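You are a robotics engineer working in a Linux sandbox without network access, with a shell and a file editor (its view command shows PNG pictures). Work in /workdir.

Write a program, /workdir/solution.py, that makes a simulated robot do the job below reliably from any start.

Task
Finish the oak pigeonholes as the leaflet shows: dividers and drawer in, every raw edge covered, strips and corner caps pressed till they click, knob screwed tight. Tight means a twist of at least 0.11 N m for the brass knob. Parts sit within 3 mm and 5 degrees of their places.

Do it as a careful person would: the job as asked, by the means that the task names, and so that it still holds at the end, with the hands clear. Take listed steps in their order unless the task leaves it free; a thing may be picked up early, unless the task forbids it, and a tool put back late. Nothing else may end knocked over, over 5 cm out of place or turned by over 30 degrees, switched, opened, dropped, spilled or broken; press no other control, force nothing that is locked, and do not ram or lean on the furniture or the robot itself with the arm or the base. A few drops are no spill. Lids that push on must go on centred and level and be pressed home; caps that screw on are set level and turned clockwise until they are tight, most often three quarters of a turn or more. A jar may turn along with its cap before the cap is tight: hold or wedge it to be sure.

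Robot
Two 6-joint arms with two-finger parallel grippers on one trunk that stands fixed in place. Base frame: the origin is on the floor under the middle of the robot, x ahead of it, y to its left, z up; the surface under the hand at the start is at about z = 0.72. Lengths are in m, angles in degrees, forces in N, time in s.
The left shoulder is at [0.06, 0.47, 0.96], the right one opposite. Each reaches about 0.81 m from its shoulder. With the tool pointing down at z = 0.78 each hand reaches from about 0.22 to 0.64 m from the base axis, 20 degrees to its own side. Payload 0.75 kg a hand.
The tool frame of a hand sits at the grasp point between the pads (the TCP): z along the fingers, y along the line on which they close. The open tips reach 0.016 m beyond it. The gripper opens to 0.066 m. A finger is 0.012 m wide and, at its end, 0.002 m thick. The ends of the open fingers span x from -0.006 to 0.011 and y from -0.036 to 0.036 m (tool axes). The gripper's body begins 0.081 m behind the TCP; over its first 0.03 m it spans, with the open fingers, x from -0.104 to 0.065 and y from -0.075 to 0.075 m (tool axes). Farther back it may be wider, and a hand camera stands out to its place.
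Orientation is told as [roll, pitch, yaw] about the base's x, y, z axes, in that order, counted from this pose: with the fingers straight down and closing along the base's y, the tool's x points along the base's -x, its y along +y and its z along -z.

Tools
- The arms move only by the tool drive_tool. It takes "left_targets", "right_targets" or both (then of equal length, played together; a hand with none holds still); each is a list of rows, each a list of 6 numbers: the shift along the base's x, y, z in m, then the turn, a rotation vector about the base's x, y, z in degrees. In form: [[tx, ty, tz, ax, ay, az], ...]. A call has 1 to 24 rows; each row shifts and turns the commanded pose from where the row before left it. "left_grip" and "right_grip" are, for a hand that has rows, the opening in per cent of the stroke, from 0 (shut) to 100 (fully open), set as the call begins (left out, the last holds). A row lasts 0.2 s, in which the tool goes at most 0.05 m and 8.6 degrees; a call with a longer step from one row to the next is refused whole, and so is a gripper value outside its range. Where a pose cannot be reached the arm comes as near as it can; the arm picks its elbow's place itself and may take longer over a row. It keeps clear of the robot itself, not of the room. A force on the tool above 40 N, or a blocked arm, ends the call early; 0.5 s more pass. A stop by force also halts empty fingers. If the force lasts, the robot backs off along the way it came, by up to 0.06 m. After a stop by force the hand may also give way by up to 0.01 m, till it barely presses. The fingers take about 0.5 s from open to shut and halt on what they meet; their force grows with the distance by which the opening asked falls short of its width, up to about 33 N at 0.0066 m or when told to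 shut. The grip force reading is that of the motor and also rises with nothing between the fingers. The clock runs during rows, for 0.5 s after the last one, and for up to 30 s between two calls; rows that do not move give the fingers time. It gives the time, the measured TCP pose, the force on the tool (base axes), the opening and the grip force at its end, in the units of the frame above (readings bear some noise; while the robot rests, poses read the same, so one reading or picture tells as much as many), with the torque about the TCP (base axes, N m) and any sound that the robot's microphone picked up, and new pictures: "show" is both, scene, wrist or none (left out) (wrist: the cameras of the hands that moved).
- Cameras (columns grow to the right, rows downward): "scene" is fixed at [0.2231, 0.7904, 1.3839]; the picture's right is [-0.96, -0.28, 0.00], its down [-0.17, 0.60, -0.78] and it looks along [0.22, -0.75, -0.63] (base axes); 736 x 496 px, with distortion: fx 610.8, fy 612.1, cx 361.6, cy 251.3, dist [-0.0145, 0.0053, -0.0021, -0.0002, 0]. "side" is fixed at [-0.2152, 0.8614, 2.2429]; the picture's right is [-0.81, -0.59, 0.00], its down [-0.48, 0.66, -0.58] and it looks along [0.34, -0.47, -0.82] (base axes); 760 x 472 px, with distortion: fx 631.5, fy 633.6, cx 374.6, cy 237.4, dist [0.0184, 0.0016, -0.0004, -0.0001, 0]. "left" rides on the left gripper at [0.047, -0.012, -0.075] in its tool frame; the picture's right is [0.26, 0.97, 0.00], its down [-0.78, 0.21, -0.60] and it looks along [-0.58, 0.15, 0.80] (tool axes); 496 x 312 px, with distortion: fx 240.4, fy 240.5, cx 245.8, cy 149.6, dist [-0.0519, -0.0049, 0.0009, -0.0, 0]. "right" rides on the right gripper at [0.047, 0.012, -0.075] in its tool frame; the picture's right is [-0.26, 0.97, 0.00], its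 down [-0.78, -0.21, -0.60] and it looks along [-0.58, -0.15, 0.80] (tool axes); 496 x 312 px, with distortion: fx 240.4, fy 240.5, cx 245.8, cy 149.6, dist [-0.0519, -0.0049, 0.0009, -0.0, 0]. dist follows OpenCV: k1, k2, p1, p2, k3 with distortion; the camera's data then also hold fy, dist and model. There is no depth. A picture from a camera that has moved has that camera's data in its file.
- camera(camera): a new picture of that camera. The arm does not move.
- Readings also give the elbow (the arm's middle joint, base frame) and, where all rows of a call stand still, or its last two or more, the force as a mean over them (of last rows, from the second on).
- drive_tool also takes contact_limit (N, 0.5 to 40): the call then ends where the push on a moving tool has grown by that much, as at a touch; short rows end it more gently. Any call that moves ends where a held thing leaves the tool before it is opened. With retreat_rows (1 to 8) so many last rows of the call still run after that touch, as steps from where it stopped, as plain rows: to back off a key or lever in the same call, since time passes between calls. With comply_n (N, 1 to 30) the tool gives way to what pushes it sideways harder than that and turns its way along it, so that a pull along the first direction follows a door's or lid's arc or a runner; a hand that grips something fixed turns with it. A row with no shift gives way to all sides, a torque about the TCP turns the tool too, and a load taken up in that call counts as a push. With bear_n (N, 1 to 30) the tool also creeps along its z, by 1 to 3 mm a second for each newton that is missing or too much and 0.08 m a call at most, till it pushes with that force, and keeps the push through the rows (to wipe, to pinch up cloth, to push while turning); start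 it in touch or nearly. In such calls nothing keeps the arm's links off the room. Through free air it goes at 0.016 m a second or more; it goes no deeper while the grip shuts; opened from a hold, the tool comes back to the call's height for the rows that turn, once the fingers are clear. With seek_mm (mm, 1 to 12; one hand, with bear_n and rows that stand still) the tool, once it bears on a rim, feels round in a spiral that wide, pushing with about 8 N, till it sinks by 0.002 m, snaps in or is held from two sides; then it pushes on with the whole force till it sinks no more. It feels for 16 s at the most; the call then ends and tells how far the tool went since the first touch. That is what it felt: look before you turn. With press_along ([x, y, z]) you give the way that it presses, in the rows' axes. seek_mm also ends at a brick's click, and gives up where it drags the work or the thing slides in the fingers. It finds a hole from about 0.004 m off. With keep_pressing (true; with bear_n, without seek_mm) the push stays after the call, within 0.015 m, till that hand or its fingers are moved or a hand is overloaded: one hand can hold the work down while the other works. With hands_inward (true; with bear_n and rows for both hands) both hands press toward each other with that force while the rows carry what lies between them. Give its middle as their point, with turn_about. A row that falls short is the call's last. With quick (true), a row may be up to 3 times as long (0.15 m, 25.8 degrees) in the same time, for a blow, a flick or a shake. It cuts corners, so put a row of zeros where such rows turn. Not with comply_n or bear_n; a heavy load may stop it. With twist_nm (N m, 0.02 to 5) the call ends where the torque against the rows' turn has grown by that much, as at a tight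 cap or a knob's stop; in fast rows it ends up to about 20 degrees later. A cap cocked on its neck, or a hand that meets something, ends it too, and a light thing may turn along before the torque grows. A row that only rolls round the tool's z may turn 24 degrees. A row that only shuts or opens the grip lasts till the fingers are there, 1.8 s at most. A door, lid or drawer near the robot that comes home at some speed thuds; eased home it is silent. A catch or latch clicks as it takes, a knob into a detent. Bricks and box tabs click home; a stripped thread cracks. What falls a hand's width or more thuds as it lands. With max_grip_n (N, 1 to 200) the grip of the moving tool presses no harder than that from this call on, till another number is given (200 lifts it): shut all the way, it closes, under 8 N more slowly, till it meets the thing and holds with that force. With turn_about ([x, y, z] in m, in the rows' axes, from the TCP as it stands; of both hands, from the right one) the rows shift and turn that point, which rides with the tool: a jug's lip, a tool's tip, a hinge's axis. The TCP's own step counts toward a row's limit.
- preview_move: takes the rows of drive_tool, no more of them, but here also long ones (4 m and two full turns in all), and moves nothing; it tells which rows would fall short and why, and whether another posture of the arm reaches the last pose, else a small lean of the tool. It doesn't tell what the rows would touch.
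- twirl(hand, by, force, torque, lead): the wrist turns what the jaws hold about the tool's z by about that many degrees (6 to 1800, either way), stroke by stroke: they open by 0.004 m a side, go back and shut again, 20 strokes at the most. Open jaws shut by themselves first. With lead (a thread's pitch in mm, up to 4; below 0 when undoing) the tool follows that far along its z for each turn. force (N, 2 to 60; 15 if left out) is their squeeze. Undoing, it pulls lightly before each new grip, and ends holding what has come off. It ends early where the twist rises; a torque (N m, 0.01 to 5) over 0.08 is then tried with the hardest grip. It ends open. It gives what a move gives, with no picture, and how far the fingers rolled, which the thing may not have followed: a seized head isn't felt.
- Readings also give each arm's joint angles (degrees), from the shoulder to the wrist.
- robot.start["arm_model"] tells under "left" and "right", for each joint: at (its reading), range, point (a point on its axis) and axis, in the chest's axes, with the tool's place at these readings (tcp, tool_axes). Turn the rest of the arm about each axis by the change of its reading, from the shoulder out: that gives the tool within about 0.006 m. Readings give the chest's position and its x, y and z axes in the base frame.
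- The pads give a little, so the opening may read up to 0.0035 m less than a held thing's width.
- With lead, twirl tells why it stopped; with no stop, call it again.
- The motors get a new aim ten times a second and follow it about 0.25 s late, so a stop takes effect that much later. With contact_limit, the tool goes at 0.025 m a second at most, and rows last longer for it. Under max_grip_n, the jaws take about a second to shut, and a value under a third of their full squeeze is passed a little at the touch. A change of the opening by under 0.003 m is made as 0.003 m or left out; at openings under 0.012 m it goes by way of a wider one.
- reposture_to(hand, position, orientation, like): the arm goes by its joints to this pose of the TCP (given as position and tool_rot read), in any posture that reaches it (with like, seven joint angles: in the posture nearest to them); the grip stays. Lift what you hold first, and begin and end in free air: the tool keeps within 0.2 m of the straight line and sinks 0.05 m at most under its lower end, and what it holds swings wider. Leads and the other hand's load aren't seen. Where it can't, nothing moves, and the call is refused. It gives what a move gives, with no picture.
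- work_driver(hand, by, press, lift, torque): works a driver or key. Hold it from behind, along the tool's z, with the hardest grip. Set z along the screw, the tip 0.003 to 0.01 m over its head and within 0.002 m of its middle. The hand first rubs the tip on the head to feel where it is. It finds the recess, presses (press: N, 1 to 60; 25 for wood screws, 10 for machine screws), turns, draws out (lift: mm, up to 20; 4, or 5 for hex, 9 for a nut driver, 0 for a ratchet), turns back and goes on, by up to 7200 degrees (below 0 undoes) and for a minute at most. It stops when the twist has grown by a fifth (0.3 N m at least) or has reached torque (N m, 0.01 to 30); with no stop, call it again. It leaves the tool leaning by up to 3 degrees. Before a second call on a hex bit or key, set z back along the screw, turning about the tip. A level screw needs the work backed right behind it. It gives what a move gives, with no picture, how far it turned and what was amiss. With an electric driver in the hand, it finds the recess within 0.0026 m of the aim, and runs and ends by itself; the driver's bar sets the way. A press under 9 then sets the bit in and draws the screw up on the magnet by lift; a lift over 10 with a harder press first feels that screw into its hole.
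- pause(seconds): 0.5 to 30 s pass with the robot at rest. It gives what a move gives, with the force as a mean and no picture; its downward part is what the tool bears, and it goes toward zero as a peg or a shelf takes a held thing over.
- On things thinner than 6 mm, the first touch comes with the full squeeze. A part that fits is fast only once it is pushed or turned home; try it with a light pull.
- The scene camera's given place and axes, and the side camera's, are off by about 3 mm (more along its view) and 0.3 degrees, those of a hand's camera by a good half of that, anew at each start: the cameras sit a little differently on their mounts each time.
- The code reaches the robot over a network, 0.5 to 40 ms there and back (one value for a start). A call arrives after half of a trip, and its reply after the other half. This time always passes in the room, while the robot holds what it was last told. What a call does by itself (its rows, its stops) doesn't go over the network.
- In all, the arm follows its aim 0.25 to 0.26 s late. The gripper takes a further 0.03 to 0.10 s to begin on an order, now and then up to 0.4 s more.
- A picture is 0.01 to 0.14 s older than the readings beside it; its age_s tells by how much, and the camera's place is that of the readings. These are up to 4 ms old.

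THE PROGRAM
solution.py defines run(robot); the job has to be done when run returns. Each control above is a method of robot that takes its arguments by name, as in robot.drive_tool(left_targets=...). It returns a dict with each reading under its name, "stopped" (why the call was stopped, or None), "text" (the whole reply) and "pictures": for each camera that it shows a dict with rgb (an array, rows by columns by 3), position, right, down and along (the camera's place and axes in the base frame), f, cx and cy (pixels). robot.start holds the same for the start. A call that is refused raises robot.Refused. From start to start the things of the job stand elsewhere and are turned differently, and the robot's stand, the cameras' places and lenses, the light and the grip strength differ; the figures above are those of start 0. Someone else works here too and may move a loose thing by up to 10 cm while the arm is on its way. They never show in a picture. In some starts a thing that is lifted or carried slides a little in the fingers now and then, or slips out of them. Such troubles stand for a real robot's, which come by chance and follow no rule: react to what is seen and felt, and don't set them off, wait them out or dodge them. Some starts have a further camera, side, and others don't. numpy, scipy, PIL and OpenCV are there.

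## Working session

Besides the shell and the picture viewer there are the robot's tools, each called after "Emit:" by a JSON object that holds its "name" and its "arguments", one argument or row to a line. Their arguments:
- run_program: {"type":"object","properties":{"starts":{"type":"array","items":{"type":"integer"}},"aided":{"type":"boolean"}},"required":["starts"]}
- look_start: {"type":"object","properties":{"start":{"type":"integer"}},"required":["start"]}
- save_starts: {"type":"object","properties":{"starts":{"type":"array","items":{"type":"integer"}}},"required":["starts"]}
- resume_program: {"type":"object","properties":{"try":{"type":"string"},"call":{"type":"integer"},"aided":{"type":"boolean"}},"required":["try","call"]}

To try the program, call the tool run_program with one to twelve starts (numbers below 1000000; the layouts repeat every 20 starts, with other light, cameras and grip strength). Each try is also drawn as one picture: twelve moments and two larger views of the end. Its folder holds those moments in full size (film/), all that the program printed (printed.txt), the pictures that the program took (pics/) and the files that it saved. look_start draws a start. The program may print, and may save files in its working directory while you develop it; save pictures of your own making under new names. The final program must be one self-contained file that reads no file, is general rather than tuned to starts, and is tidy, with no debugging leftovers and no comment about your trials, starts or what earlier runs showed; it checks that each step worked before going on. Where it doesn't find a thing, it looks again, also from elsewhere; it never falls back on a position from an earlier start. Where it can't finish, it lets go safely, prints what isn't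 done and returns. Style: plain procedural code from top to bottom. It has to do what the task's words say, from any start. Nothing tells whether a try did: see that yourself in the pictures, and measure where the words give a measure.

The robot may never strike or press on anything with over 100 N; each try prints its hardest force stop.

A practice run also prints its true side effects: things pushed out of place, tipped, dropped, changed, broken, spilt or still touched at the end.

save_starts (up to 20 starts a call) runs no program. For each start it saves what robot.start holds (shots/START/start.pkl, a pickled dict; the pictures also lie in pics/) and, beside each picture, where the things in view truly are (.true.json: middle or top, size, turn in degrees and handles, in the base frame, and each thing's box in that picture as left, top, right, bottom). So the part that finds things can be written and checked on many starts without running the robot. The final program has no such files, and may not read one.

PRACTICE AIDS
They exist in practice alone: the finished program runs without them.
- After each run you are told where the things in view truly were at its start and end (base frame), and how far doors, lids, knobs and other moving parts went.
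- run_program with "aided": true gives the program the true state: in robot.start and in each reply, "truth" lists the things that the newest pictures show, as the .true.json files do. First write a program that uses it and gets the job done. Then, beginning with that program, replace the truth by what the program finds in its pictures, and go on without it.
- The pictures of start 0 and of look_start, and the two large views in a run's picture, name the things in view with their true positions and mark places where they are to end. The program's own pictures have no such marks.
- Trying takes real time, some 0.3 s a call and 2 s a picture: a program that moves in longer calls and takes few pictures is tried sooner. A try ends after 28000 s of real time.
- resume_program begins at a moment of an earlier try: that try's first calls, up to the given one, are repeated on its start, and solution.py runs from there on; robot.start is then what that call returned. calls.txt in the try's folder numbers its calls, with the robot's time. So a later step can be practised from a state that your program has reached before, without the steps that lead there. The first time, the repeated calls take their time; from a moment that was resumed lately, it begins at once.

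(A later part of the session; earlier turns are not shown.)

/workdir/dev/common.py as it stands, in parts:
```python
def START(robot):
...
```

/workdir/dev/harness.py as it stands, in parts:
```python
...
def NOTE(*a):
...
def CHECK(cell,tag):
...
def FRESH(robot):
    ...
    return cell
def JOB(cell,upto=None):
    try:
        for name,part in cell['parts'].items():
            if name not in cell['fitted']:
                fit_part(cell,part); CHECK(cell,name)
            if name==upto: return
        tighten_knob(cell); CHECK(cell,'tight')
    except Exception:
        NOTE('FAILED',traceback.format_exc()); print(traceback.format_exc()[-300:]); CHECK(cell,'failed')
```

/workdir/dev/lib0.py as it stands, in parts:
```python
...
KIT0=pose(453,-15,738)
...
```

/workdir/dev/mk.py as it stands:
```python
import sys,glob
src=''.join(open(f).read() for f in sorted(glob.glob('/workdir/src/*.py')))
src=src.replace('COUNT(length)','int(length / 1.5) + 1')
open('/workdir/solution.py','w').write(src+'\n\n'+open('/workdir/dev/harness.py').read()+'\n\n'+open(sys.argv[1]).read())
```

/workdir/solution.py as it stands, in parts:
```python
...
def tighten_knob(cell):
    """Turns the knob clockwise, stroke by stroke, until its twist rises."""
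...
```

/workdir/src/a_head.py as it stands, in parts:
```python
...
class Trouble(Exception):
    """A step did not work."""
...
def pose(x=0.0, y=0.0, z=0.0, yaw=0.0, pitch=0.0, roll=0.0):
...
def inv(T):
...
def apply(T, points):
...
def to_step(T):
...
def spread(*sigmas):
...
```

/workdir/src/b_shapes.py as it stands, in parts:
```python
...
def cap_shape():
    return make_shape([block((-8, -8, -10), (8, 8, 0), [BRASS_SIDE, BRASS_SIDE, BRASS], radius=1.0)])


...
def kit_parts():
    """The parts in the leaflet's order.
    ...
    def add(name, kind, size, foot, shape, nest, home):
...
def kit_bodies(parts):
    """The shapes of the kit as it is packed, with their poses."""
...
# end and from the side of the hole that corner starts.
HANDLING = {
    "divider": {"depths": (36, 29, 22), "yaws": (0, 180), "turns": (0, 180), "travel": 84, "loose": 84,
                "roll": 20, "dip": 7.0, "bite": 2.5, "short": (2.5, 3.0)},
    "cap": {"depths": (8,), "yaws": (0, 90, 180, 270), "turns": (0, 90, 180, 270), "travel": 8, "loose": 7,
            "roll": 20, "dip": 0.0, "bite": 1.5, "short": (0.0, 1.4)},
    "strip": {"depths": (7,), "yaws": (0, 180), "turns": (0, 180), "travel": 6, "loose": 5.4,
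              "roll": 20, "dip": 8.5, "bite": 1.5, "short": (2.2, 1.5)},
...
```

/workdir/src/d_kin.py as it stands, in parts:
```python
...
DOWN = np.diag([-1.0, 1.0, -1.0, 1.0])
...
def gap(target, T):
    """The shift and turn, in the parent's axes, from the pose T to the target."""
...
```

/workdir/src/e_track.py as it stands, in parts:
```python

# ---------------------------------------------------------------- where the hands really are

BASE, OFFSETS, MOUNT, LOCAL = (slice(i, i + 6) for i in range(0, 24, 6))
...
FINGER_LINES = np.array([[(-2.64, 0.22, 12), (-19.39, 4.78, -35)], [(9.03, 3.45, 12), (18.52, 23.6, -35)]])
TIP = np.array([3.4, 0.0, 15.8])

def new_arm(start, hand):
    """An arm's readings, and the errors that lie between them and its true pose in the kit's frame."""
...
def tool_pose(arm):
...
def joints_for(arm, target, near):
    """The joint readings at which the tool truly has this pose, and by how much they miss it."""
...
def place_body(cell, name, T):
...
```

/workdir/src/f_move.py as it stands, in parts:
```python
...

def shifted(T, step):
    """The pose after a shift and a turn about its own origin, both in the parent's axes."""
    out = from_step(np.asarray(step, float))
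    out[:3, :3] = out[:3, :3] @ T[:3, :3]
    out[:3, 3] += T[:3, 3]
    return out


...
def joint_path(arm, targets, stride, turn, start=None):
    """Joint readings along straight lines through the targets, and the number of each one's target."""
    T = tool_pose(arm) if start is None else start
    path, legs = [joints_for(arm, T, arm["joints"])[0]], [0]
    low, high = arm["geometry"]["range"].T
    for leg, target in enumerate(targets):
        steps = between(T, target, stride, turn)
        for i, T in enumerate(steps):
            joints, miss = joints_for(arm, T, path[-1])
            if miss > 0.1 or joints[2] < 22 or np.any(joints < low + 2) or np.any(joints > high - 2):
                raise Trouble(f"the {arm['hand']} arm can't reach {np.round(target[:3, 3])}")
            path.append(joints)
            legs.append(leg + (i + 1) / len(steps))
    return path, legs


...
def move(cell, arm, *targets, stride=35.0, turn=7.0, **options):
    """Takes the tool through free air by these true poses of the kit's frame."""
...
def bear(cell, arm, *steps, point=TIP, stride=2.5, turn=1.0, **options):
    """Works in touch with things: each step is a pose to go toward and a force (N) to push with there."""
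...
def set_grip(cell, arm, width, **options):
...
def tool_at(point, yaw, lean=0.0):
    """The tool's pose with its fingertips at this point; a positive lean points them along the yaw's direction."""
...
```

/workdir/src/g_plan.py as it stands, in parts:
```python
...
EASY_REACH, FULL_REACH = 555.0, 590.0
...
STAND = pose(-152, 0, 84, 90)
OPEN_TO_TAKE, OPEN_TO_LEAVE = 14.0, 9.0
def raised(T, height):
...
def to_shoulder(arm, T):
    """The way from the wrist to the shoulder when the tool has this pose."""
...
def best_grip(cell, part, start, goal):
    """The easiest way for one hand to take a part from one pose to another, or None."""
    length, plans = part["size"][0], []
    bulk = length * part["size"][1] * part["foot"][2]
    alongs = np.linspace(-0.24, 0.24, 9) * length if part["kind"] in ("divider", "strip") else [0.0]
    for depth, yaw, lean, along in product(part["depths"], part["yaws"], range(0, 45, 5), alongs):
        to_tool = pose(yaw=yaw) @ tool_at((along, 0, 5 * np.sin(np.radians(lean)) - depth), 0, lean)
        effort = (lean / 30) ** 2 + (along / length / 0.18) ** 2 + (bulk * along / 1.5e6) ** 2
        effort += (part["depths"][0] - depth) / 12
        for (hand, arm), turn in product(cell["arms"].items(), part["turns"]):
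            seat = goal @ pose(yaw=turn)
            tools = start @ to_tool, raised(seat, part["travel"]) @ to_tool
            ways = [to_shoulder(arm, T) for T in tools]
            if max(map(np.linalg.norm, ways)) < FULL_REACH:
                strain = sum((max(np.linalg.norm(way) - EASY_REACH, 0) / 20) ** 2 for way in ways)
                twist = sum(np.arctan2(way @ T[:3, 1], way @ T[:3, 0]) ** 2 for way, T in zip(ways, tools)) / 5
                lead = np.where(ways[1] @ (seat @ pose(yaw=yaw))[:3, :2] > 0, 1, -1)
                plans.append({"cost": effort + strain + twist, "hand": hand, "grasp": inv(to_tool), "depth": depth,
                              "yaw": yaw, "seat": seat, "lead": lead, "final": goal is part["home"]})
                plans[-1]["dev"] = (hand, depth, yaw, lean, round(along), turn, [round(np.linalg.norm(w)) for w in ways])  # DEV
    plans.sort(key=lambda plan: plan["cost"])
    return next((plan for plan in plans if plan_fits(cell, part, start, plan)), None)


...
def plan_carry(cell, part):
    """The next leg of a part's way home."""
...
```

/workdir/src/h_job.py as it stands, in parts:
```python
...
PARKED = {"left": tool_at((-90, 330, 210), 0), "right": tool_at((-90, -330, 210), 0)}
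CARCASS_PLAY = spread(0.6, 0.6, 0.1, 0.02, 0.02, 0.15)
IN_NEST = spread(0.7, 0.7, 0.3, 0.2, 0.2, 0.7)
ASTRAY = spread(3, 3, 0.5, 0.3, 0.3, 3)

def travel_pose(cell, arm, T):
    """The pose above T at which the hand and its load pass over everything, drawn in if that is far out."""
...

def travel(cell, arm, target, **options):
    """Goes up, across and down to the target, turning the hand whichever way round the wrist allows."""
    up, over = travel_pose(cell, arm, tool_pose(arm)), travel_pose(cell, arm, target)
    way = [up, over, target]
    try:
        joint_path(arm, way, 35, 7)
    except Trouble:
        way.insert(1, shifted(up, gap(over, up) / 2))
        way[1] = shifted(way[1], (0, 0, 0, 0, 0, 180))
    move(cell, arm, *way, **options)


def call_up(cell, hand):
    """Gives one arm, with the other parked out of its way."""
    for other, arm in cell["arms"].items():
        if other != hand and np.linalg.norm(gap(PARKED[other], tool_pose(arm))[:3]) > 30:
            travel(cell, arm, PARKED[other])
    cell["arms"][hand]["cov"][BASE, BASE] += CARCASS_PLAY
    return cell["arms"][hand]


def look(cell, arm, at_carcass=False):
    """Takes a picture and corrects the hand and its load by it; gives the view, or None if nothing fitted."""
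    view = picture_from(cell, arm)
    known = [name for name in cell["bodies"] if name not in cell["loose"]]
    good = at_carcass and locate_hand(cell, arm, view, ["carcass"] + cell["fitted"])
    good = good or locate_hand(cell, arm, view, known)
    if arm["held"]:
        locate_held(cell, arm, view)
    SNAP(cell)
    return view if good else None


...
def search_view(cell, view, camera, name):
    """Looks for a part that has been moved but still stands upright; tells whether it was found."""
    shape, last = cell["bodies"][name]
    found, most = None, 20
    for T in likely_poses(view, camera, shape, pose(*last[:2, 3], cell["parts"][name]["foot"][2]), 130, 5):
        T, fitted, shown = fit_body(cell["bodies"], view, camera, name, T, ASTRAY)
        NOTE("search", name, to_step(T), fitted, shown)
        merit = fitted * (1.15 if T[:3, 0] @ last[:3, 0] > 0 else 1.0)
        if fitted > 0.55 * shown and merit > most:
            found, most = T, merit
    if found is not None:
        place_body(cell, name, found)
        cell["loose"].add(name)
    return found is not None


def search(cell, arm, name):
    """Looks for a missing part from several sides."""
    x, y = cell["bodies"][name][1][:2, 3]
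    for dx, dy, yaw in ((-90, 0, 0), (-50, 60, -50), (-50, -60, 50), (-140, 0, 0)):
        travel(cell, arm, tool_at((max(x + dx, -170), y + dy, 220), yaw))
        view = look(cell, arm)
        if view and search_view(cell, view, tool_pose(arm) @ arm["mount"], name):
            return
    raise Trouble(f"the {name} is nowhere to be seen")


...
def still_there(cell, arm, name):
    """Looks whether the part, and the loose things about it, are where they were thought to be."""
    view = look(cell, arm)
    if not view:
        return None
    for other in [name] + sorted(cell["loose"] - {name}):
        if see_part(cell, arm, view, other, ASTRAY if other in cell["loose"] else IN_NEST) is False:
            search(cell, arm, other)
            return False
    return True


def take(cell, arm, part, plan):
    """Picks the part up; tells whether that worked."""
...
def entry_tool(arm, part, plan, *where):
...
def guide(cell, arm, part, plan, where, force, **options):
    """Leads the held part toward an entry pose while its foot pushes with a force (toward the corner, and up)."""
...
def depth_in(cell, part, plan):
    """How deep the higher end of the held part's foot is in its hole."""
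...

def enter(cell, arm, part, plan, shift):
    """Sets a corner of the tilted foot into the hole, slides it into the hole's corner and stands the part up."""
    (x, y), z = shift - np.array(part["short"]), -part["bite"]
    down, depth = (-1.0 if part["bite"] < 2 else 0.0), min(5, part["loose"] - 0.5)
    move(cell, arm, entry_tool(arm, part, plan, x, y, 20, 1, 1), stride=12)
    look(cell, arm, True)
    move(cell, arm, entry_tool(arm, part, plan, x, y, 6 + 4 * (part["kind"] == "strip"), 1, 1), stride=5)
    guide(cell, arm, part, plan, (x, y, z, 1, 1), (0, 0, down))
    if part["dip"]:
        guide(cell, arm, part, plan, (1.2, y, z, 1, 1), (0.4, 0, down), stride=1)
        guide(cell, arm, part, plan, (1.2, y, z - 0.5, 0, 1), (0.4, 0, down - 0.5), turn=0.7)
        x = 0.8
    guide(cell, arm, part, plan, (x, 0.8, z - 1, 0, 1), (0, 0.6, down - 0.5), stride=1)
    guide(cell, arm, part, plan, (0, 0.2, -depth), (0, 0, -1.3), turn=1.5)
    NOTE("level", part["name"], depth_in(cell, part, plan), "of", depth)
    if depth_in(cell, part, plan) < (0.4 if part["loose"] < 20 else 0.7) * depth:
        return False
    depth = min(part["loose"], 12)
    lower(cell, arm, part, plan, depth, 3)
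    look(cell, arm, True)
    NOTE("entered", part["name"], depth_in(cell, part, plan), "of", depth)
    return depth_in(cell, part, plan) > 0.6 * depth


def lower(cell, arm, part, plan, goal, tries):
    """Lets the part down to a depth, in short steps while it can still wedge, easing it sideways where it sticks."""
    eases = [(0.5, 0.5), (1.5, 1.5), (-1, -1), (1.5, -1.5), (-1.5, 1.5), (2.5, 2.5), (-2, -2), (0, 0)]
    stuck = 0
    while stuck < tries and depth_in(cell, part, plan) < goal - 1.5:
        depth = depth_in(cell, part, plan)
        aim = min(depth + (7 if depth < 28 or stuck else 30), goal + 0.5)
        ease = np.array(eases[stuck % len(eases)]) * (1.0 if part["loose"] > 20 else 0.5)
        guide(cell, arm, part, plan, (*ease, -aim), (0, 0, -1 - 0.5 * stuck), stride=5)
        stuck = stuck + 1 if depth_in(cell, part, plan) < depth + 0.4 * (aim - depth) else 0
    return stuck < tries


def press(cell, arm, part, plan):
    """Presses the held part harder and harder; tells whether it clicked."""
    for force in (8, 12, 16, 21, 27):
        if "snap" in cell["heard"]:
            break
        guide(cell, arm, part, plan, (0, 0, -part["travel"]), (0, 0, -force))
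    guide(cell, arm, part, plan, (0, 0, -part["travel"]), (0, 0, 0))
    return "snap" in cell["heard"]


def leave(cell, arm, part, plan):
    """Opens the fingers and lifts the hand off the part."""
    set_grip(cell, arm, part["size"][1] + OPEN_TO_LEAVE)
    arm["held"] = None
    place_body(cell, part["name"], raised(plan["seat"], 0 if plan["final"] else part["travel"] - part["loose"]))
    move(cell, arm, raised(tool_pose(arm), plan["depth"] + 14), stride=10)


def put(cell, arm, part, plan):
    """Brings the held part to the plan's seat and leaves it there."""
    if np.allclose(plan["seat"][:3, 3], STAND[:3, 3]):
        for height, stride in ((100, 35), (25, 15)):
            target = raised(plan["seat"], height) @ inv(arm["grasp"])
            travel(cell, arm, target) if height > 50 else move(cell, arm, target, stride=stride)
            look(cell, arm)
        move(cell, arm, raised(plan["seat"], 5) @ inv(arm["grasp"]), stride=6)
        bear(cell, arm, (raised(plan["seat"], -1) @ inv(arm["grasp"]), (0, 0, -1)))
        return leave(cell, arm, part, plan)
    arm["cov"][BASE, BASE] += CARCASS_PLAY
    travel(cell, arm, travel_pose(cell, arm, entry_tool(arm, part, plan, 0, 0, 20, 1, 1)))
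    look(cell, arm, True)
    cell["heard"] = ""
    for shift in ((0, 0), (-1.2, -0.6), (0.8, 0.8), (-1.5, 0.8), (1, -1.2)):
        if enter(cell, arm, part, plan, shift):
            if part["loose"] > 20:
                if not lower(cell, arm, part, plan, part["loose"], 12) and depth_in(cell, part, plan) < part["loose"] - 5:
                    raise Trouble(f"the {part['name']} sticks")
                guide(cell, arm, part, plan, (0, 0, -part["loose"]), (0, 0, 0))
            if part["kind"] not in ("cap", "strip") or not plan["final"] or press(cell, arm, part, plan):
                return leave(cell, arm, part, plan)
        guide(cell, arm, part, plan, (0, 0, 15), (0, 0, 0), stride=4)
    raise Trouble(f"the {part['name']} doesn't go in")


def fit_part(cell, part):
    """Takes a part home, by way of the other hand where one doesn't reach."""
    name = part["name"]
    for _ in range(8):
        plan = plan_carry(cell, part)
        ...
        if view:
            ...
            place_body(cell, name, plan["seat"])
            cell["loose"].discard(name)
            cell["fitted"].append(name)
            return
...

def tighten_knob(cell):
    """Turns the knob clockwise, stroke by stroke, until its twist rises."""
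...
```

```bash
cd /workdir; cp -r src old/src_ctx4 2>/dev/null; python3 - <<'E'
def sub(f,a,b):
    s=open(f).read(); assert s.count(a)==1,(f,a,s.count(a)); open(f,'w').write(s.replace(a,b))
def between_(f,a,b,new):
    s=open(f).read(); i=s.index(a); j=s.index(b,i); open(f,'w').write(s[:i]+new+s[j:])
sub('src/b_shapes.py','[BRASS_SIDE, BRASS_SIDE, BRASS], radius=1.0)','[BRASS_SIDE, BRASS_SIDE, BRASS], radius=1.7)')
sub('src/b_shapes.py','"cap": {"depths": (8,)','"cap": {"depths": (7.7,)')
sub('src/b_shapes.py','"strip": {"depths": (7,)','"strip": {"depths": (6.4,)')
sub('src/g_plan.py','5 * np.sin(np.radians(lean)) - depth','6 * np.sin(np.radians(lean)) - depth')
between_('src/f_move.py','            if miss > 0.1 or joints[2] < 22','    return path, legs','''            straight = joints[2] < 22 or joints[4] < 11
            if miss > 0.1 or straight or np.any(joints < low + 2) or np.any(joints > high - 2):
                raise Trouble(f"the {arm['hand']} arm can't reach {np.round(target[:3, 3])}")
            count = int(np.abs(joints - path[-1]).max() / JOINT_STRIDE) + 2
            path.extend(np.linspace(path[-1], joints, count)[1:])
            legs.extend(np.linspace(legs[-1], leg + (i + 1) / len(steps), count)[1:])
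''')
sub('src/f_move.py','''def shifted(T, step):''','''JOINT_STRIDE = 13.0


def shifted(T, step):''')
H='src/h_job.py'
between_(H,'def travel(cell','def call_up','''def way_to(cell, arm, target):
    """Poses up, across and down to the target on which the wrist neither straightens nor runs out of turn, or None."""
    up, over = travel_pose(cell, arm, tool_pose(arm)), travel_pose(cell, arm, target)
    for higher, (gone, turned, spin) in product((0, 70), ((0.5, 0.5, 0), (0.8, 0, 0), (0.2, 1, 0), (0.5, 0.5, 180))):
        via = shifted(shifted(up, gap(over, up) * np.repeat((gone, turned), 3)), (0, 0, higher, 0, 0, spin))
        way = [up, via, over, target] if higher or spin or gone != turned else [up, over, target]
        try:
            joint_path(arm, way, 35, 7)
        except Trouble:
            continue
        return way
    return None


def travel(cell, arm, target, **options):
    """Takes the hand over everything to the target."""
    for _ in range(3):
        way = way_to(cell, arm, target)
        if way is None:
            break
        move(cell, arm, *way, **options)
        if np.linalg.norm(gap(target, tool_pose(arm))[:3]) < 12:
            return
    raise Trouble(f"the {arm['hand']} hand doesn't get to {np.round(target[:3, 3])}")


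''')
sub(H,'if name not in cell["loose"]]','if name not in cell["loose"] and name != arm["held"]]')
between_(H,'def search(cell','# ------------------------------------------------','''def search(cell, name):
    """Looks for a missing part from several sides."""
    x, y = cell["bodies"][name][1][:2, 3]
    arm = call_up(cell, "left" if y > 0 else "right")
    for dx, dy, yaw in ((-90, 0, 0), (-50, 60, -50), (-50, -60, 50), (-140, 0, 0), (-20, 0, 0)):
        spot = tool_at((max(x + dx, -150), y + dy, 220), yaw)
        if way_to(cell, arm, spot):
            travel(cell, arm, spot)
            view = look(cell, arm)
            if view and search_view(cell, view, tool_pose(arm) @ arm["mount"], name):
                return
    raise Trouble(f"the {name} is nowhere to be seen")


''')
sub(H,'search(cell, arm, other)','search(cell, other)')
sub(H,'''    cell["loose"].add(name)
    move(cell, arm, raised(tool_pose(arm), 20), stride=5)''','''    cell["loose"].discard(name)
    move(cell, arm, raised(tool_pose(arm), 20), stride=5)''')
sub(H,'IN_NEST = spread(0.7, 0.7, 0.3, 0.2, 0.2, 0.7)','IN_NEST = spread(0.4, 0.4, 0.15, 0.2, 0.2, 0.6)')
sub(H,'ASTRAY = spread(3, 3, 0.5, 0.3, 0.3, 3)','ASTRAY = spread(3, 3, 0.3, 0.2, 0.2, 3)')
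between_(H,'def lower(cell','def tighten_knob','''def lower(cell, arm, part, plan, goal, tries):
    """Lets the part down the middle of its hole to a depth; where it catches, it is eased up and aside."""
    detours = np.array([(0, 0), (-0.8, -0.3), (0.8, 0.6), (-1.6, 0.8), (0, -1.2), (1.6, 0), (-2.4, -0.8), (0.6, 1.6)])
    aside, caught = np.zeros(2), 0
    while caught < tries and depth_in(cell, part, plan) < goal - 1.5:
        depth = depth_in(cell, part, plan)
        aim = min(depth + (7 if depth < 24 or caught else 25), goal + 0.5)
        aside = detours[caught % len(detours)] - 0.5 * np.clip(off_middle(cell, part, plan) - aside, -2, 2)
        if caught and depth > 8:
            guide(cell, arm, part, plan, (*aside, 4 - depth), (0, 0, 0))
        guide(cell, arm, part, plan, (*aside, -aim), (0, 0, -1 - 0.3 * caught), stride=5)
        caught = caught + 1 if depth_in(cell, part, plan) < depth + 0.45 * (aim - depth) else 0
    return caught < tries


def press_held(cell, arm, part, plan):
    """Presses the held part harder and harder until it clicks; tells whether it is well down in its hole."""
    for force in (8, 12, 16):
        if "snap" not in cell["heard"]:
            guide(cell, arm, part, plan, (0, 0, -part["travel"]), (0, 0, -force))
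    down = "snap" in cell["heard"] or depth_in(cell, part, plan) > part["travel"] - 2.5
    guide(cell, arm, part, plan, (0, 0, -part["travel"]), (0, 0, 0))
    return down


def pressing_pose(arm, point):
    """The tool's pose with the edge of its fingertips on a point, leaning no more than the arm's reach demands."""
    way = -to_shoulder(arm, tool_at(point, 0))
    for lean in range(10, 50, 5):
        T = pose(*point, np.degrees(np.arctan2(way[1], way[0])), -lean) @ DOWN @ pose(*-TIP_EDGE)
        if np.linalg.norm(to_shoulder(arm, T)) < EASY_REACH:
            break
    return T


def press_home(cell, arm, part, seat):
    """Presses on the part's top with the shut fingers; tells whether it clicked or, if it has no catch, is down."""
    clicks = part["kind"] != "drawer"
    for along in {"strip": (0, 0.3, -0.3), "cap": (0,), "drawer": (0.15, -0.15)}[part["kind"]]:
        spot = pressing_pose(arm, apply(seat, (along * part["size"][0], 0, 0)))
        travel(cell, arm, raised(spot, 22), grip=0)
        look(cell, arm, True)
        move(cell, arm, raised(spot, 3), stride=6)
        for force in (10, 15, 21) if clicks else (3, 7, 12):
            bear(cell, arm, (spot, (0, 0, -force)), point=TIP_EDGE)
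            NOTE("press", force, gap(tool_pose(arm), spot), cell["reply"][arm["hand"] + "_force"])
            home = "snap" in cell["heard"] if clicks else gap(tool_pose(arm), spot)[2] < 1.8
            if home:
                break
        bear(cell, arm, (raised(spot, 2), (0, 0, 0)), (raised(spot, 18), (0, 0, 0)), point=TIP_EDGE, stride=6)
        if home:
            return True
    return False


def leave(cell, arm, part, plan):
    """Opens the fingers and lifts the hand off the part."""
    set_grip(cell, arm, part["size"][1] + OPEN_TO_LEAVE)
    arm["held"] = None
    place_body(cell, part["name"], raised(plan["seat"], 0.6 * (part["kind"] in CLICKING)))
    move(cell, arm, raised(tool_pose(arm), plan["depth"] + 14), stride=10)


def stand_down(cell, arm, part, plan):
    """Stands the held part on the board."""
    travel(cell, arm, raised(plan["seat"], 100) @ inv(arm["grasp"]))
    for height, stride in ((25, 15), (5, 6)):
        look(cell, arm)
        move(cell, arm, raised(plan["seat"], height) @ inv(arm["grasp"]), stride=stride)
    bear(cell, arm, (raised(plan["seat"], -1) @ inv(arm["grasp"]), (0, 0, -1)))
    leave(cell, arm, part, plan)
    cell["loose"].add(part["name"])


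def insert(cell, arm, part, plan):
    """Puts the held part into the plan's seat and leaves it there."""
    arm["cov"][BASE, BASE] += CARCASS_PLAY
    travel(cell, arm, travel_pose(cell, arm, entry_tool(arm, part, plan, 0, 0, 20, 1, 1)))
    look(cell, arm, True)
    for shift in ((0, 0), (-1.2, -0.6), (0.8, 0.8), (-1.5, 0.8), (1, -1.2), (-2.5, -1.5), (0, 0)):
        if enter(cell, arm, part, plan, shift):
            if part["loose"] > 20:
                if not lower(cell, arm, part, plan, part["loose"], 12) and depth_in(cell, part, plan) < part["loose"] - 5:
                    raise Trouble(f"the {part['name']} sticks")
                guide(cell, arm, part, plan, (0, 0, -part["loose"]), (0, 0, 0))
            if part["kind"] not in CLICKING or not plan["final"] or press_held(cell, arm, part, plan):
                return leave(cell, arm, part, plan)
        guide(cell, arm, part, plan, (0, 0, 15), (0, 0, 0), stride=4)
    raise Trouble(f"the {part['name']} doesn't go in")


def fit_part(cell, part):
    """Takes a part home, by way of the other hand where one doesn't reach."""
    name = part["name"]
    for _ in range(8):
        plan = plan_carry(cell, part)
        NOTE("PLAN", name, plan["dev"], plan["final"])
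        arm = call_up(cell, plan["hand"])
        if not take(cell, arm, part, plan):
            continue
        cell["heard"] = ""
        (stand_down if plan["place"] is STAND else insert)(cell, arm, part, plan)
        home = plan["final"] and part["kind"] in ("divider", "knob")
        if part["kind"] in CLICKING and "snap" in cell["heard"]:
            twin = next(other for other in cell["parts"].values() if other["home"] is plan["place"])
            twin["home"], part["home"], home = part["home"], twin["home"], True
        if home or plan["final"] and press_home(cell, arm, part, plan["seat"]):
            place_body(cell, name, plan["seat"])
            cell["fitted"].append(name)
            return
        CHECK(cell, "staged " + name)
    raise Trouble(f"the {name} doesn't get home")


''')
sub(H,'''def enter(cell''','''def off_middle(cell, part, plan):
    """How far the held part's foot lies off the middle of its hole, toward the leading corner."""
    foot = apply(cell["bodies"][part["name"]][1], (0, 0, -part["foot"][2]))
    return apply(inv(plan["seat"] @ pose(yaw=plan["yaw"])), foot)[:2] * plan["lead"]


def enter(cell''')
sub('src/g_plan.py','"final": goal is part["home"]})','"place": goal, "final": goal is part["home"]})')
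sub('src/g_plan.py','part["kind"] not in ("cap", "strip")','part["kind"] not in CLICKING')
sub('src/e_track.py','TIP = np.array([3.4, 0.0, 15.8])','TIP, TIP_EDGE = np.array([3.4, 0.0, 15.8]), np.array([8.5, 0.0, 15.8])')
sub('src/b_shapes.py','HANDLING = {','''HANDLING = {''')
open('src/b_shapes.py','a').write('CLICKING = ("cap", "strip")\n')
E
cat > tmp/p.py <<'E'
import sys; sys.path.insert(0,'/workdir/dev')
from lib0 import *
st=pickle.load(open('shots/3/start.pkl','rb'))
parts=kit_parts()
cell={'parts':parts,'bodies':kit_bodies(parts),'arms':{h:new_arm(st,h) for h in('left','right')},'fitted':[]}
for a in cell['arms'].values(): a['base']=inv(KIT0)
def go(arm,T,trav=True):
    way=way_to(cell,arm,T) if trav else [T]
    if way is None: print('   NO WAY',to_step(T)); arm['joints']=joints_for(arm,T,np.array([40.,20,80,0,70,40]))[0]; return '!'
    p,_=joint_path(arm,way,35,7); arm['joints']=p[-1]; return f'{len(way)}/{len(p)}/{min(q[4] for q in p):.0f}'
for n,p in parts.items():
    for k in range(3):
        t=time.time(); plan=plan_carry(cell,p); arm=cell['arms'][plan['hand']]; o=[]
        for h,a in cell['arms'].items():
            if a is not arm: o.append(go(a,PARKED[h]))
        T=cell['bodies'][n][1]@inv(plan['grasp']); o.append(go(arm,raised(T,max(plan['depth']+35,115-apply(T,TIP)[2])))); go(arm,T,0)
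        arm['held']=n; arm['grasp']=plan['grasp']
        o.append(go(arm,travel_pose(cell,arm,entry_tool(arm,p,plan,0,0,20,1,1)))); go(arm,plan['seat']@inv(plan['grasp']),0); arm['held']=None
        if plan['final'] and p['kind'] in('cap','strip','drawer'): o.append(go(arm,raised(pressing_pose(arm,plan['seat'][:3,3]),22)))
        print(f'{n:22s}',round(plan['cost'],2),plan['dev'],to_step(plan['seat'])[:2],o)
        place_body(cell,n,plan['seat'])
        if plan['final']: cell['fitted'].append(n); break
E
python3 tmp/p.py | tr -s ' ' | tr -d "'"
```

```text
left upright 0.63 (left, 36, 0, 20, 0, 0, [385, 557]) [ 0. 47.5] [3/9/71, 3/11/35, 3/17/23]
right upright 3.42 (left, 36, 0, 5, 0, 180, [452, 543]) [-152. 0.] [3/4/71, 3/14/57, 3/21/47]
right upright 0.33 (right, 36, 180, 10, 0, 180, [487, 558]) [ 0. -47.5] [3/18/61, 3/16/59, 3/20/49]
middle divider 0.74 (left, 36, 0, 20, 0, 180, [470, 563]) [-32. 0.] [3/14/62, 3/9/46, 3/21/35]
right divider 3.44 (left, 36, 0, 5, 0, 180, [542, 543]) [-152. 0.] [3/4/71, 3/18/55, 3/21/59]
right divider 0.32 (right, 36, 180, 10, 0, 180, [487, 551]) [ 32. -94.95] [3/18/61, 3/16/59, 3/12/46]
left divider 3.37 (left, 22, 0, 5, -5, 180, [418, 582]) [32. 94.95] [3/18/61, 3/7/55, 3/21/45]
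far right cap 4.75 (left, 7.7, 0, 0, 0, 270, [297, 462]) [-102. 142.45] [3/4/71, 3/17/51, 3/21/28]
far right cap 1.63 (right, 7.7, 180, 35, 0, 180, [561, 491]) [ 102. -142.45] [3/17/60, 3/17/44, 3/18/19, 3/10/38]
near right cap 4.85 (left, 7.7, 0, 0, 0, 270, [313, 462]) [-102. 142.45] [3/12/61, 3/6/51, 3/21/29]
near right cap 1.71 (right, 7.7, 180, 35, 0, 270, [561, 354]) [-102. -142.45] [3/17/60, 3/17/44, 3/14/18, 3/13/36]
far left cap 0.77 (left, 7.7, 0, 15, 0, 0, [288, 567]) [102. 142.45] [3/10/49, 3/6/38, 3/15/16, 3/9/55]
near left cap 0.19 (left, 7.7, 0, 0, 0, 270, [358, 462]) [-102. 142.45] [3/4/71, 3/11/54, 3/21/35, 3/10/51]
far strip 7.27 (right, 6.4, 0, 40, -48, 0, [296, 566]) [102. 0.] [3/11/51, 3/12/29, 4/34/13, 3/13/31]
near strip 0.13 (right, 6.4, 0, 0, 0, 0, [464, 551]) [-102. 0.] [3/4/71, 3/12/31, 3/20/50, 3/9/62]
left wall strip 6.05 (right, 6.4, 0, 35, -11, 0, [270, 569]) [ 0. 47.5] [3/4/71, 3/12/25, 3/20/22]
left wall strip 0.6 (left, 6.4, 0, 15, 0, 0, [560, 491]) [ 0. 142.45] [3/16/57, 3/12/65, 3/9/35, 3/10/53]
left upright strip 2.42 (right, 6.4, 0, 35, -11, 0, [247, 569]) [ 0. 47.5] [3/10/59, 3/11/20, 3/21/18, 3/12/43]
right upright strip 0.27 (right, 6.4, 0, 10, 0, 0, [318, 550]) [ 0. -47.5] [3/4/71, 3/15/39, 3/15/22, 3/11/66]
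right wall strip 0.09 (right, 6.4, 0, 0, 0, 0, [346, 513]) [ 0. -142.45] [3/4/71, 3/14/53, 3/14/35, 3/10/56]
left divider strip 4.06 (right, 6.4, 0, 10, 0, 0, [499, 562]) [-32. 0.] [3/4/71, 3/9/56, 3/19/45]
left divider strip 0.71 (left, 6.4, 180, 20, 0, 0, [555, 538]) [32. 94.95] [3/17/65, 3/17/59, 3/8/32, 3/11/59]
middle divider strip 0.34 (right, 6.4, 0, 10, 0, 0, [487, 562]) [-32. 0.] [3/11/59, 3/10/58, 3/19/44, 3/10/60]
right divider strip 0.19 (right, 6.4, 0, 5, 0, 0, [497, 555]) [ 32. -94.95] [3/4/71, 3/15/59, 3/19/46, 3/12/65]
drawer 0.62 (left, 8, 0, 20, 0, 0, [412, 553]) [-66. 0.] [3/11/64, 3/8/45, 3/19/38, 3/9/54]
knob 0.26 (left, 9, 315, 15, 0, 0, [335, 544]) [-66. 0.] [3/4/71, 3/10/37, 3/14/18]
```

```bash
cd /workdir; python3 - <<'E'
s=open('dev/harness.py').read()
s=s[:s.index('def JOB(')]+'''def START(): return int(os.getcwd().split('start')[-1])
def JOB(cell,only=None,knob=True):
    try:
        for name,part in cell['parts'].items():
            if name not in cell['fitted'] and (only is None or name in only):
                fit_part(cell,part); CHECK(cell,name)
        if knob: tighten_knob(cell); CHECK(cell,'tight')
    except Exception:
        NOTE('FAILED',traceback.format_exc()); print(traceback.format_exc()[-300:]); CHECK(cell,'failed')
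'''
open('dev/harness.py','w').write(s)
E
cat > tmp/j2.py <<'E'
def run(robot):
    cell=FRESH(robot)
    if START()%2: JOB(cell,['left upright','right upright','middle divider','near strip','left upright strip','right upright strip','middle divider strip','drawer','knob'])
    else: JOB(cell,[n for n in cell['parts'] if 'cap' in n]+['far strip','near strip','right wall strip'],False)
E
python3 dev/mk.py tmp/j2.py; python3 -c "import ast;ast.parse(open('solution.py').read())"
```

```text
(no output)
```

Emit:
{"name": "run_program", "arguments": {
  "starts": [14,15,16,17,18,19]
}}

```text
start 14: the program ran to its end; ended at 352 s after 211 calls; force stops 0; side effects: ph long1 is still touched; picture: runs/019_start14/film.png
truly, at the start (base frame, m): upright divider middle [0.503, 0.375, 0.768], turned -90.0 degrees; upright divider middle [0.503, 0.325, 0.768], turned -90.0 degrees; short divider middle [0.558, 0.275, 0.768], turned 0.0 degrees; short divider middle [0.448, 0.275, 0.768], turned 0.0 degrees; short divider middle [0.558, 0.225, 0.768], turned 0.0 degrees; little drawer middle [0.443, 0.21, 0.784], turned 0.0 degrees; corner cap middle [0.338, 0.375, 0.739], turned -90.0 degrees; corner cap middle [0.338, 0.333, 0.739], turned -90.0 degrees; corner cap middle [0.338, 0.291, 0.739], turned -90.0 degrees; corner cap middle [0.338, 0.249, 0.739], turned -90.0 degrees; long edge strip middle [0.448, -0.22, 0.747], turned 0.0 degrees; medium edge strip middle [0.398, -0.298, 0.747], turned -90.0 degrees; medium edge strip middle [0.398, -0.376, 0.747], turned -90.0 degrees; long edge strip middle [0.448, -0.259, 0.747], turned 0.0 degrees; medium edge strip middle [0.398, -0.337, 0.747], turned -90.0 degrees; medium edge strip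 middle [0.398, -0.415, 0.747], turned -90.0 degrees
truly, at the end (base frame, m): upright divider middle [0.503, 0.375, 0.768], turned -90.0 degrees; upright divider middle [0.503, 0.325, 0.768], turned -90.0 degrees; short divider middle [0.558, 0.275, 0.768], turned 0.0 degrees; short divider middle [0.448, 0.275, 0.768], turned 0.0 degrees; short divider middle [0.558, 0.225, 0.768], turned 0.0 degrees; little drawer middle [0.443, 0.21, 0.784], turned 0.0 degrees; corner cap middle [0.554, -0.158, 0.829], turned 89.0 degrees; corner cap middle [0.35, -0.158, 0.829], turned -90.0 degrees; corner cap middle [0.555, 0.127, 0.829], turned -90.0 degrees; corner cap middle [0.351, 0.127, 0.829], turned 180.0 degrees; long edge strip middle [0.448, -0.22, 0.747], turned 0.0 degrees; medium edge strip middle [0.398, -0.298, 0.747], turned -90.0 degrees; medium edge strip middle [0.398, -0.376, 0.747], turned -90.0 degrees; long edge strip middle [0.552, -0.016, 0.853], turned 90.0 degrees; medium edge strip middle [0.398, -0.337, 0.747], turned -90.0 degrees; medium edge strip middle [0.398, -0.415, 0.747], turned -90.0 degrees
  (stand_down if plan["place"] is STAND else insert)(cell, arm, part, plan)
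    ~~~~~~~~~~~~~~~~~~~~~~~~~~~~~~~~~~~~~~~~~~~~~~~~~~^^^^^^^^^^^^^^^^^^^^^^^
  File "solution.py", line 1305, in insert
    raise Trouble(f"the {part['name']} doesn't go in")
<run_path>.Trouble: the far strip doesn't go in

start 15: the program ran to its end; ended at 785 s after 376 calls; force stops 0; side effects: none; picture: runs/019_start15/film.png
truly, at the start (base frame, m): upright divider middle [0.503, 0.375, 0.768], turned -90.0 degrees; upright divider middle [0.503, 0.325, 0.768], turned -90.0 degrees; short divider middle [0.558, 0.275, 0.768], turned 0.0 degrees; short divider middle [0.448, 0.275, 0.768], turned 0.0 degrees; short divider middle [0.558, 0.225, 0.768], turned 0.0 degrees; little drawer middle [0.443, 0.21, 0.784], turned 0.0 degrees; corner cap middle [0.338, 0.375, 0.739], turned -90.0 degrees; corner cap middle [0.338, 0.333, 0.739], turned -90.0 degrees; corner cap middle [0.338, 0.291, 0.739], turned -90.0 degrees; corner cap middle [0.338, 0.249, 0.739], turned -90.0 degrees; long edge strip middle [0.448, -0.22, 0.747], turned 0.0 degrees; medium edge strip middle [0.398, -0.298, 0.747], turned -90.0 degrees; medium edge strip middle [0.398, -0.376, 0.747], turned -90.0 degrees; long edge strip middle [0.448, -0.259, 0.747], turned 0.0 degrees; medium edge strip middle [0.398, -0.337, 0.747], turned -90.0 degrees; medium edge strip middle [0.398, -0.415, 0.747], turned -90.0 degrees
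truly, at the end (base frame, m): upright divider middle [0.453, 0.033, 0.786], turned -90.0 degrees; upright divider middle [0.453, -0.062, 0.786], turned 90.0 degrees; short divider middle [0.421, -0.015, 0.786], turned -90.0 degrees; short divider middle [0.448, 0.275, 0.768], turned 0.0 degrees; short divider middle [0.558, 0.225, 0.768], turned 0.0 degrees; little drawer middle [0.386, -0.013, 0.79], turned -90.0 degrees; corner cap middle [0.338, 0.375, 0.739], turned -90.0 degrees; corner cap middle [0.338, 0.333, 0.739], turned -90.0 degrees; corner cap middle [0.338, 0.291, 0.739], turned -90.0 degrees; corner cap middle [0.338, 0.249, 0.739], turned -90.0 degrees; long edge strip middle [0.35, -0.015, 0.829], turned 90.0 degrees; medium edge strip middle [0.398, -0.298, 0.747], turned -90.0 degrees; medium edge strip middle [0.453, -0.062, 0.829], turned -90.0 degrees; long edge strip middle [0.448, -0.259, 0.747], turned 0.0 degrees; medium edge strip middle [0.453, 0.033, 0.829], turned -90.0 degrees; medium edge strip middle [0.398, -0.415, 0.747], turned -90.0 degrees

start 16: the program ran to its end; ended at 427 s after 270 calls; force stops 0; side effects: none; picture: runs/019_start16/film.png
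truly, at the start (base frame, m): upright divider middle [0.503, 0.375, 0.768], turned -90.0 degrees; upright divider middle [0.503, 0.325, 0.768], turned -90.0 degrees; short divider middle [0.558, 0.275, 0.768], turned 0.0 degrees; short divider middle [0.448, 0.275, 0.768], turned 0.0 degrees; short divider middle [0.558, 0.225, 0.768], turned 0.0 degrees; little drawer middle [0.443, 0.21, 0.784], turned 0.0 degrees; corner cap middle [0.338, 0.375, 0.739], turned -90.0 degrees; corner cap middle [0.338, 0.333, 0.739], turned -90.0 degrees; corner cap middle [0.338, 0.291, 0.739], turned -90.0 degrees; corner cap middle [0.338, 0.249, 0.739], turned -90.0 degrees; long edge strip middle [0.448, -0.22, 0.747], turned 0.0 degrees; medium edge strip middle [0.398, -0.298, 0.747], turned -90.0 degrees; medium edge strip middle [0.398, -0.376, 0.747], turned -90.0 degrees; long edge strip middle [0.448, -0.259, 0.747], turned 0.0 degrees; medium edge strip middle [0.398, -0.337, 0.747], turned -90.0 degrees; medium edge strip middle [0.398, -0.415, 0.747], turned -90.0 degrees
truly, at the end (base frame, m): upright divider middle [0.503, 0.375, 0.768], turned -90.0 degrees; upright divider middle [0.503, 0.325, 0.768], turned -90.0 degrees; short divider middle [0.558, 0.275, 0.768], turned 0.0 degrees; short divider middle [0.448, 0.275, 0.768], turned 0.0 degrees; short divider middle [0.558, 0.225, 0.768], turned 0.0 degrees; little drawer middle [0.443, 0.21, 0.784], turned 0.0 degrees; corner cap middle [0.554, -0.158, 0.829], turned 90.0 degrees; corner cap middle [0.35, -0.158, 0.829], turned 89.0 degrees; corner cap middle [0.554, 0.127, 0.829], turned 0.0 degrees; corner cap middle [0.35, 0.127, 0.829], turned 180.0 degrees; long edge strip middle [0.35, -0.015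, 0.829], turned 90.0 degrees; medium edge strip middle [0.398, -0.298, 0.747], turned -90.0 degrees; medium edge strip middle [0.398, -0.376, 0.747], turned -90.0 degrees; long edge strip middle [0.554, -0.016, 0.829], turned 90.0 degrees; medium edge strip middle [0.398, -0.337, 0.747], turned -90.0 degrees; medium edge strip middle [0.452, -0.158, 0.829], turned -90.0 degrees

start 17: the program ran to its end; ended at 400 s after 245 calls; force stops 0; side effects: ph side1 is still touched; picture: runs/019_start17/film.png
truly, at the start (base frame, m): upright divider middle [0.503, 0.375, 0.768], turned -90.0 degrees; upright divider middle [0.503, 0.325, 0.768], turned -90.0 degrees; short divider middle [0.558, 0.275, 0.768], turned 0.0 degrees; short divider middle [0.448, 0.275, 0.768], turned 0.0 degrees; short divider middle [0.558, 0.225, 0.768], turned 0.0 degrees; little drawer middle [0.443, 0.21, 0.784], turned 0.0 degrees; corner cap middle [0.338, 0.375, 0.739], turned -90.0 degrees; corner cap middle [0.338, 0.333, 0.739], turned -90.0 degrees; corner cap middle [0.338, 0.291, 0.739], turned -90.0 degrees; corner cap middle [0.338, 0.249, 0.739], turned -90.0 degrees; long edge strip middle [0.448, -0.22, 0.747], turned 0.0 degrees; medium edge strip middle [0.398, -0.298, 0.747], turned -90.0 degrees; medium edge strip middle [0.398, -0.376, 0.747], turned -90.0 degrees; long edge strip middle [0.448, -0.259, 0.747], turned 0.0 degrees; medium edge strip middle [0.398, -0.337, 0.747], turned -90.0 degrees; medium edge strip middle [0.398, -0.415, 0.747], turned -90.0 degrees
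truly, at the end (base frame, m): upright divider middle [0.453, 0.033, 0.786], turned -90.0 degrees; upright divider middle [0.452, -0.062, 0.786], turned 90.0 degrees; short divider middle [0.42, -0.015, 0.786], turned -90.0 degrees; short divider middle [0.448, 0.275, 0.768], turned 0.0 degrees; short divider middle [0.558, 0.225, 0.768], turned 0.0 degrees; little drawer middle [0.443, 0.21, 0.784], turned 0.0 degrees; corner cap middle [0.338, 0.375, 0.739], turned -90.0 degrees; corner cap middle [0.338, 0.333, 0.739], turned -90.0 degrees; corner cap middle [0.338, 0.291, 0.739], turned -90.0 degrees; corner cap middle [0.338, 0.249, 0.739], turned -90.0 degrees; long edge strip middle [0.35, -0.015, 0.829], turned 90.0 degrees; medium edge strip middle [0.398, -0.298, 0.747], turned -90.0 degrees; medium edge strip middle [0.398, -0.376, 0.747], turned -90.0 degrees; long edge strip middle [0.448, -0.259, 0.747], turned 0.0 degrees; medium edge strip middle [0.451, 0.033, 0.853], turned -90.0 degrees; medium edge strip middle [0.398, -0.415, 0.747], turned -90.0 degrees
down if plan["place"] is STAND else insert)(cell, arm, part, plan)
    ~~~~~~~~~~~~~~~~~~~~~~~~~~~~~~~~~~~~~~~~~~~~~~~~~~^^^^^^^^^^^^^^^^^^^^^^^
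  File "solution.py", line 1305, in insert
    raise Trouble(f"the {part['name']} doesn't go in")
<run_path>.Trouble: the left upright strip doesn't go in

start 18: the program ran to its end; ended at 420 s after 266 calls; force stops 0; side effects: none; picture: runs/019_start18/film.png
truly, at the start (base frame, m): upright divider middle [0.503, 0.375, 0.768], turned -90.0 degrees; upright divider middle [0.503, 0.325, 0.768], turned -90.0 degrees; short divider middle [0.558, 0.275, 0.768], turned 0.0 degrees; short divider middle [0.448, 0.275, 0.768], turned 0.0 degrees; short divider middle [0.558, 0.225, 0.768], turned 0.0 degrees; little drawer middle [0.443, 0.21, 0.784], turned 0.0 degrees; corner cap middle [0.338, 0.375, 0.739], turned -90.0 degrees; corner cap middle [0.338, 0.333, 0.739], turned -90.0 degrees; corner cap middle [0.338, 0.291, 0.739], turned -90.0 degrees; corner cap middle [0.338, 0.249, 0.739], turned -90.0 degrees; long edge strip middle [0.448, -0.22, 0.747], turned 0.0 degrees; medium edge strip middle [0.398, -0.298, 0.747], turned -90.0 degrees; medium edge strip middle [0.398, -0.376, 0.747], turned -90.0 degrees; long edge strip middle [0.448, -0.259, 0.747], turned 0.0 degrees; medium edge strip middle [0.398, -0.337, 0.747], turned -90.0 degrees; medium edge strip middle [0.398, -0.415, 0.747], turned -90.0 degrees
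truly, at the end (base frame, m): upright divider middle [0.503, 0.375, 0.768], turned -90.0 degrees; upright divider middle [0.503, 0.325, 0.768], turned -90.0 degrees; short divider middle [0.558, 0.275, 0.768], turned 0.0 degrees; short divider middle [0.448, 0.275, 0.768], turned 0.0 degrees; short divider middle [0.558, 0.225, 0.768], turned 0.0 degrees; little drawer middle [0.443, 0.21, 0.784], turned 0.0 degrees; corner cap middle [0.554, -0.158, 0.829], turned 90.0 degrees; corner cap middle [0.35, -0.158, 0.829], turned 89.0 degrees; corner cap middle [0.554, 0.127, 0.829], turned -90.0 degrees; corner cap middle [0.35, 0.127, 0.829], turned 180.0 degrees; long edge strip middle [0.35, -0.015, 0.829], turned 90.0 degrees; medium edge strip middle [0.398, -0.298, 0.747], turned -90.0 degrees; medium edge strip middle [0.398, -0.376, 0.747], turned -90.0 degrees; long edge strip middle [0.554, -0.015, 0.829], turned 90.0 degrees; medium edge strip middle [0.398, -0.337, 0.747], turned -90.0 degrees; medium edge strip middle [0.452, -0.158, 0.829], turned -90.0 degrees

start 19: the program ran to its end; ended at 1015 s after 513 calls; force stops 0; side effects: none; picture: runs/019_start19/film.png
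truly, at the start (base frame, m): upright divider middle [0.503, 0.375, 0.768], turned -90.0 degrees; upright divider middle [0.503, 0.325, 0.768], turned -90.0 degrees; short divider middle [0.558, 0.275, 0.768], turned 0.0 degrees; short divider middle [0.448, 0.275, 0.768], turned 0.0 degrees; short divider middle [0.558, 0.225, 0.768], turned 0.0 degrees; little drawer middle [0.443, 0.21, 0.784], turned 0.0 degrees; corner cap middle [0.338, 0.375, 0.739], turned -90.0 degrees; corner cap middle [0.338, 0.333, 0.739], turned -90.0 degrees; corner cap middle [0.338, 0.291, 0.739], turned -90.0 degrees; corner cap middle [0.338, 0.249, 0.739], turned -90.0 degrees; long edge strip middle [0.448, -0.22, 0.747], turned 0.0 degrees; medium edge strip middle [0.398, -0.298, 0.747], turned -90.0 degrees; medium edge strip middle [0.398, -0.376, 0.747], turned -90.0 degrees; long edge strip middle [0.448, -0.259, 0.747], turned 0.0 degrees; medium edge strip middle [0.398, -0.337, 0.747], turned -90.0 degrees; medium edge strip middle [0.398, -0.415, 0.747], turned -90.0 degrees
truly, at the end (base frame, m): upright divider middle [0.425, 0.007, 0.786], turned -89.0 degrees; upright divider middle [0.427, -0.089, 0.786], turned 91.0 degrees; short divider middle [0.394, -0.042, 0.786], turned -89.0 degrees; short divider middle [0.415, 0.25, 0.768], turned 1.0 degrees; short divider middle [0.526, 0.202, 0.768], turned 1.0 degrees; little drawer middle [0.359, -0.043, 0.79], turned -89.0 degrees; corner cap middle [0.303, 0.348, 0.739], turned -89.0 degrees; corner cap middle [0.304, 0.306, 0.739], turned -89.0 degrees; corner cap middle [0.305, 0.264, 0.739], turned -89.0 degrees; corner cap middle [0.306, 0.222, 0.739], turned -89.0 degrees; long edge strip middle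 [0.323, -0.043, 0.829], turned 91.0 degrees; medium edge strip middle [0.378, -0.324, 0.747], turned -89.0 degrees; medium edge strip middle [0.427, -0.089, 0.829], turned -89.0 degrees; long edge strip middle [0.427, -0.284, 0.747], turned 1.0 degrees; medium edge strip middle [0.425, 0.007, 0.829], turned -89.0 degrees; medium edge strip middle [0.38, -0.441, 0.747], turned -89.0 degrees
m(points[..., 2:], 1.0)) * view["f"] + view["centre"]
           ~~~~~~~^^^^^^^^^^^^^^^^^^^^^^^^^^^^^^^^^^^^^^^^^^^^^^^^^^^^^^^^^^
  File "solution.py", line 282, in distort
    k1, k2, p1, p2, k3 = view["dist"]
                         ~~~~^^^^^^^^
TypeError: 'NoneType' object is not subscriptable
```

```bash
cd /workdir; for s in 14 15 16 17 18 19; do echo "== $s"; grep -E "CHECK|level|press|\*\*\*|BAD|SLID" runs/019_start$s/log.txt | grep -v "heard" | awk '/CHECK/{print o " | " $1,$4,$5,$6,$7; o=""} /level/{o=o" L"$(NF-2)} /press/{o=o" P"$3} /SLID/{o=o" S"} /BAD/{o=o" B"} /\*\*\*/{o=o" ***"}' | sed 's/ clock.*//' | cut -c1-200; done
```

```text
== 14
 | 10 start
 L6.97 | 30 staged far right cap
 B L2.55 | 55 far right cap
 L6.42 | 78 near right cap
 L6.29 | 100 far left cap
 L4.83 | 123 near left cap
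 L-0.34 L0.8 L1.73 L1.62 L2.33 L1.58 S L2.69 | fit_part(cell,part);    
 | 211 failed
== 15
 | 10 start
 L7.7 | 39 left upright
 | 56 staged right upright
 L8.04 | 85 right upright
 L6.94 | 115 middle divider
 L3.27 P10 P15 P21 | 152 near strip
 L4.69 | 176 left upright strip
 B L5.28 S | 200 right upright strip
 S L4.45 S | 226 middle divider strip
 L8.07 P3 | 259 drawer
 L1.62 | 279 knob
 *** *** | 376 tight
== 16
 | 10 start
 L6.47 | 30 staged far right cap
 B L6.13 | 52 far right cap
 L6.99 | 72 staged near right cap
 L4.88 | 96 near right cap
 L5.72 | 119 far left cap
 L6.53 | 140 near left cap
 S L0.62 L1.29 S L1.27 L1.68 L5.83 P10 P15 P21 | 211 far strip
 L4.62 P10 P15 P21 | 244 near strip
 B B L5.93 | 270 right wall strip
== 17
 | 10 start
 L8.45 | 38 left upright
 | 55 staged right upright
 L8.75 | 84 right upright
 L7.39 | 113 middle divider
 L3.41 P10 P15 P21 | 149 near strip
 L3.77 S L4.05 L4.2 S L2.79 L1.26 L2.54 L4.0 | fit_part(cell,part);    
 | 245 failed
== 18
 | 10 start
 L6.51 | 30 staged far right cap
 B L5.98 | 53 far right cap
 L6.87 | 74 staged near right cap
 L6.49 | 96 near right cap
 L6.23 | 119 far left cap
 L5.45 | 141 near left cap
 L0.82 S L1.65 L1.92 L2.34 P10 P15 P21 | 205 far strip
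 L3.7 P10 P15 P21 | 241 near strip
 B B L5.2 | 266 right wall strip
== 19
 | 10 start
 L6.72 | 38 left upright
 | 55 staged right upright
 L5.05 L6.13 | 101 right upright
 L9.11 | 130 middle divider
 L4.53 P10 P15 | 163 near strip
 L5.13 | 188 left upright strip
 B L0.78 L5.59 | 222 right upright strip
 L4.1 P10 P15 P21 P10 P15 P21 P10 P15 P21 | 296 staged middle divider strip
 S L1.59 L2.01 S L3.67 P10 P15 P21 P10 | 357 middle divider strip
 L9.79 P3 | 390 drawer
 L2.62 | 410 knob
 *** *** B B B B B B B B B B | if CHECK(cell,'tight')   
 | 513 failed
```

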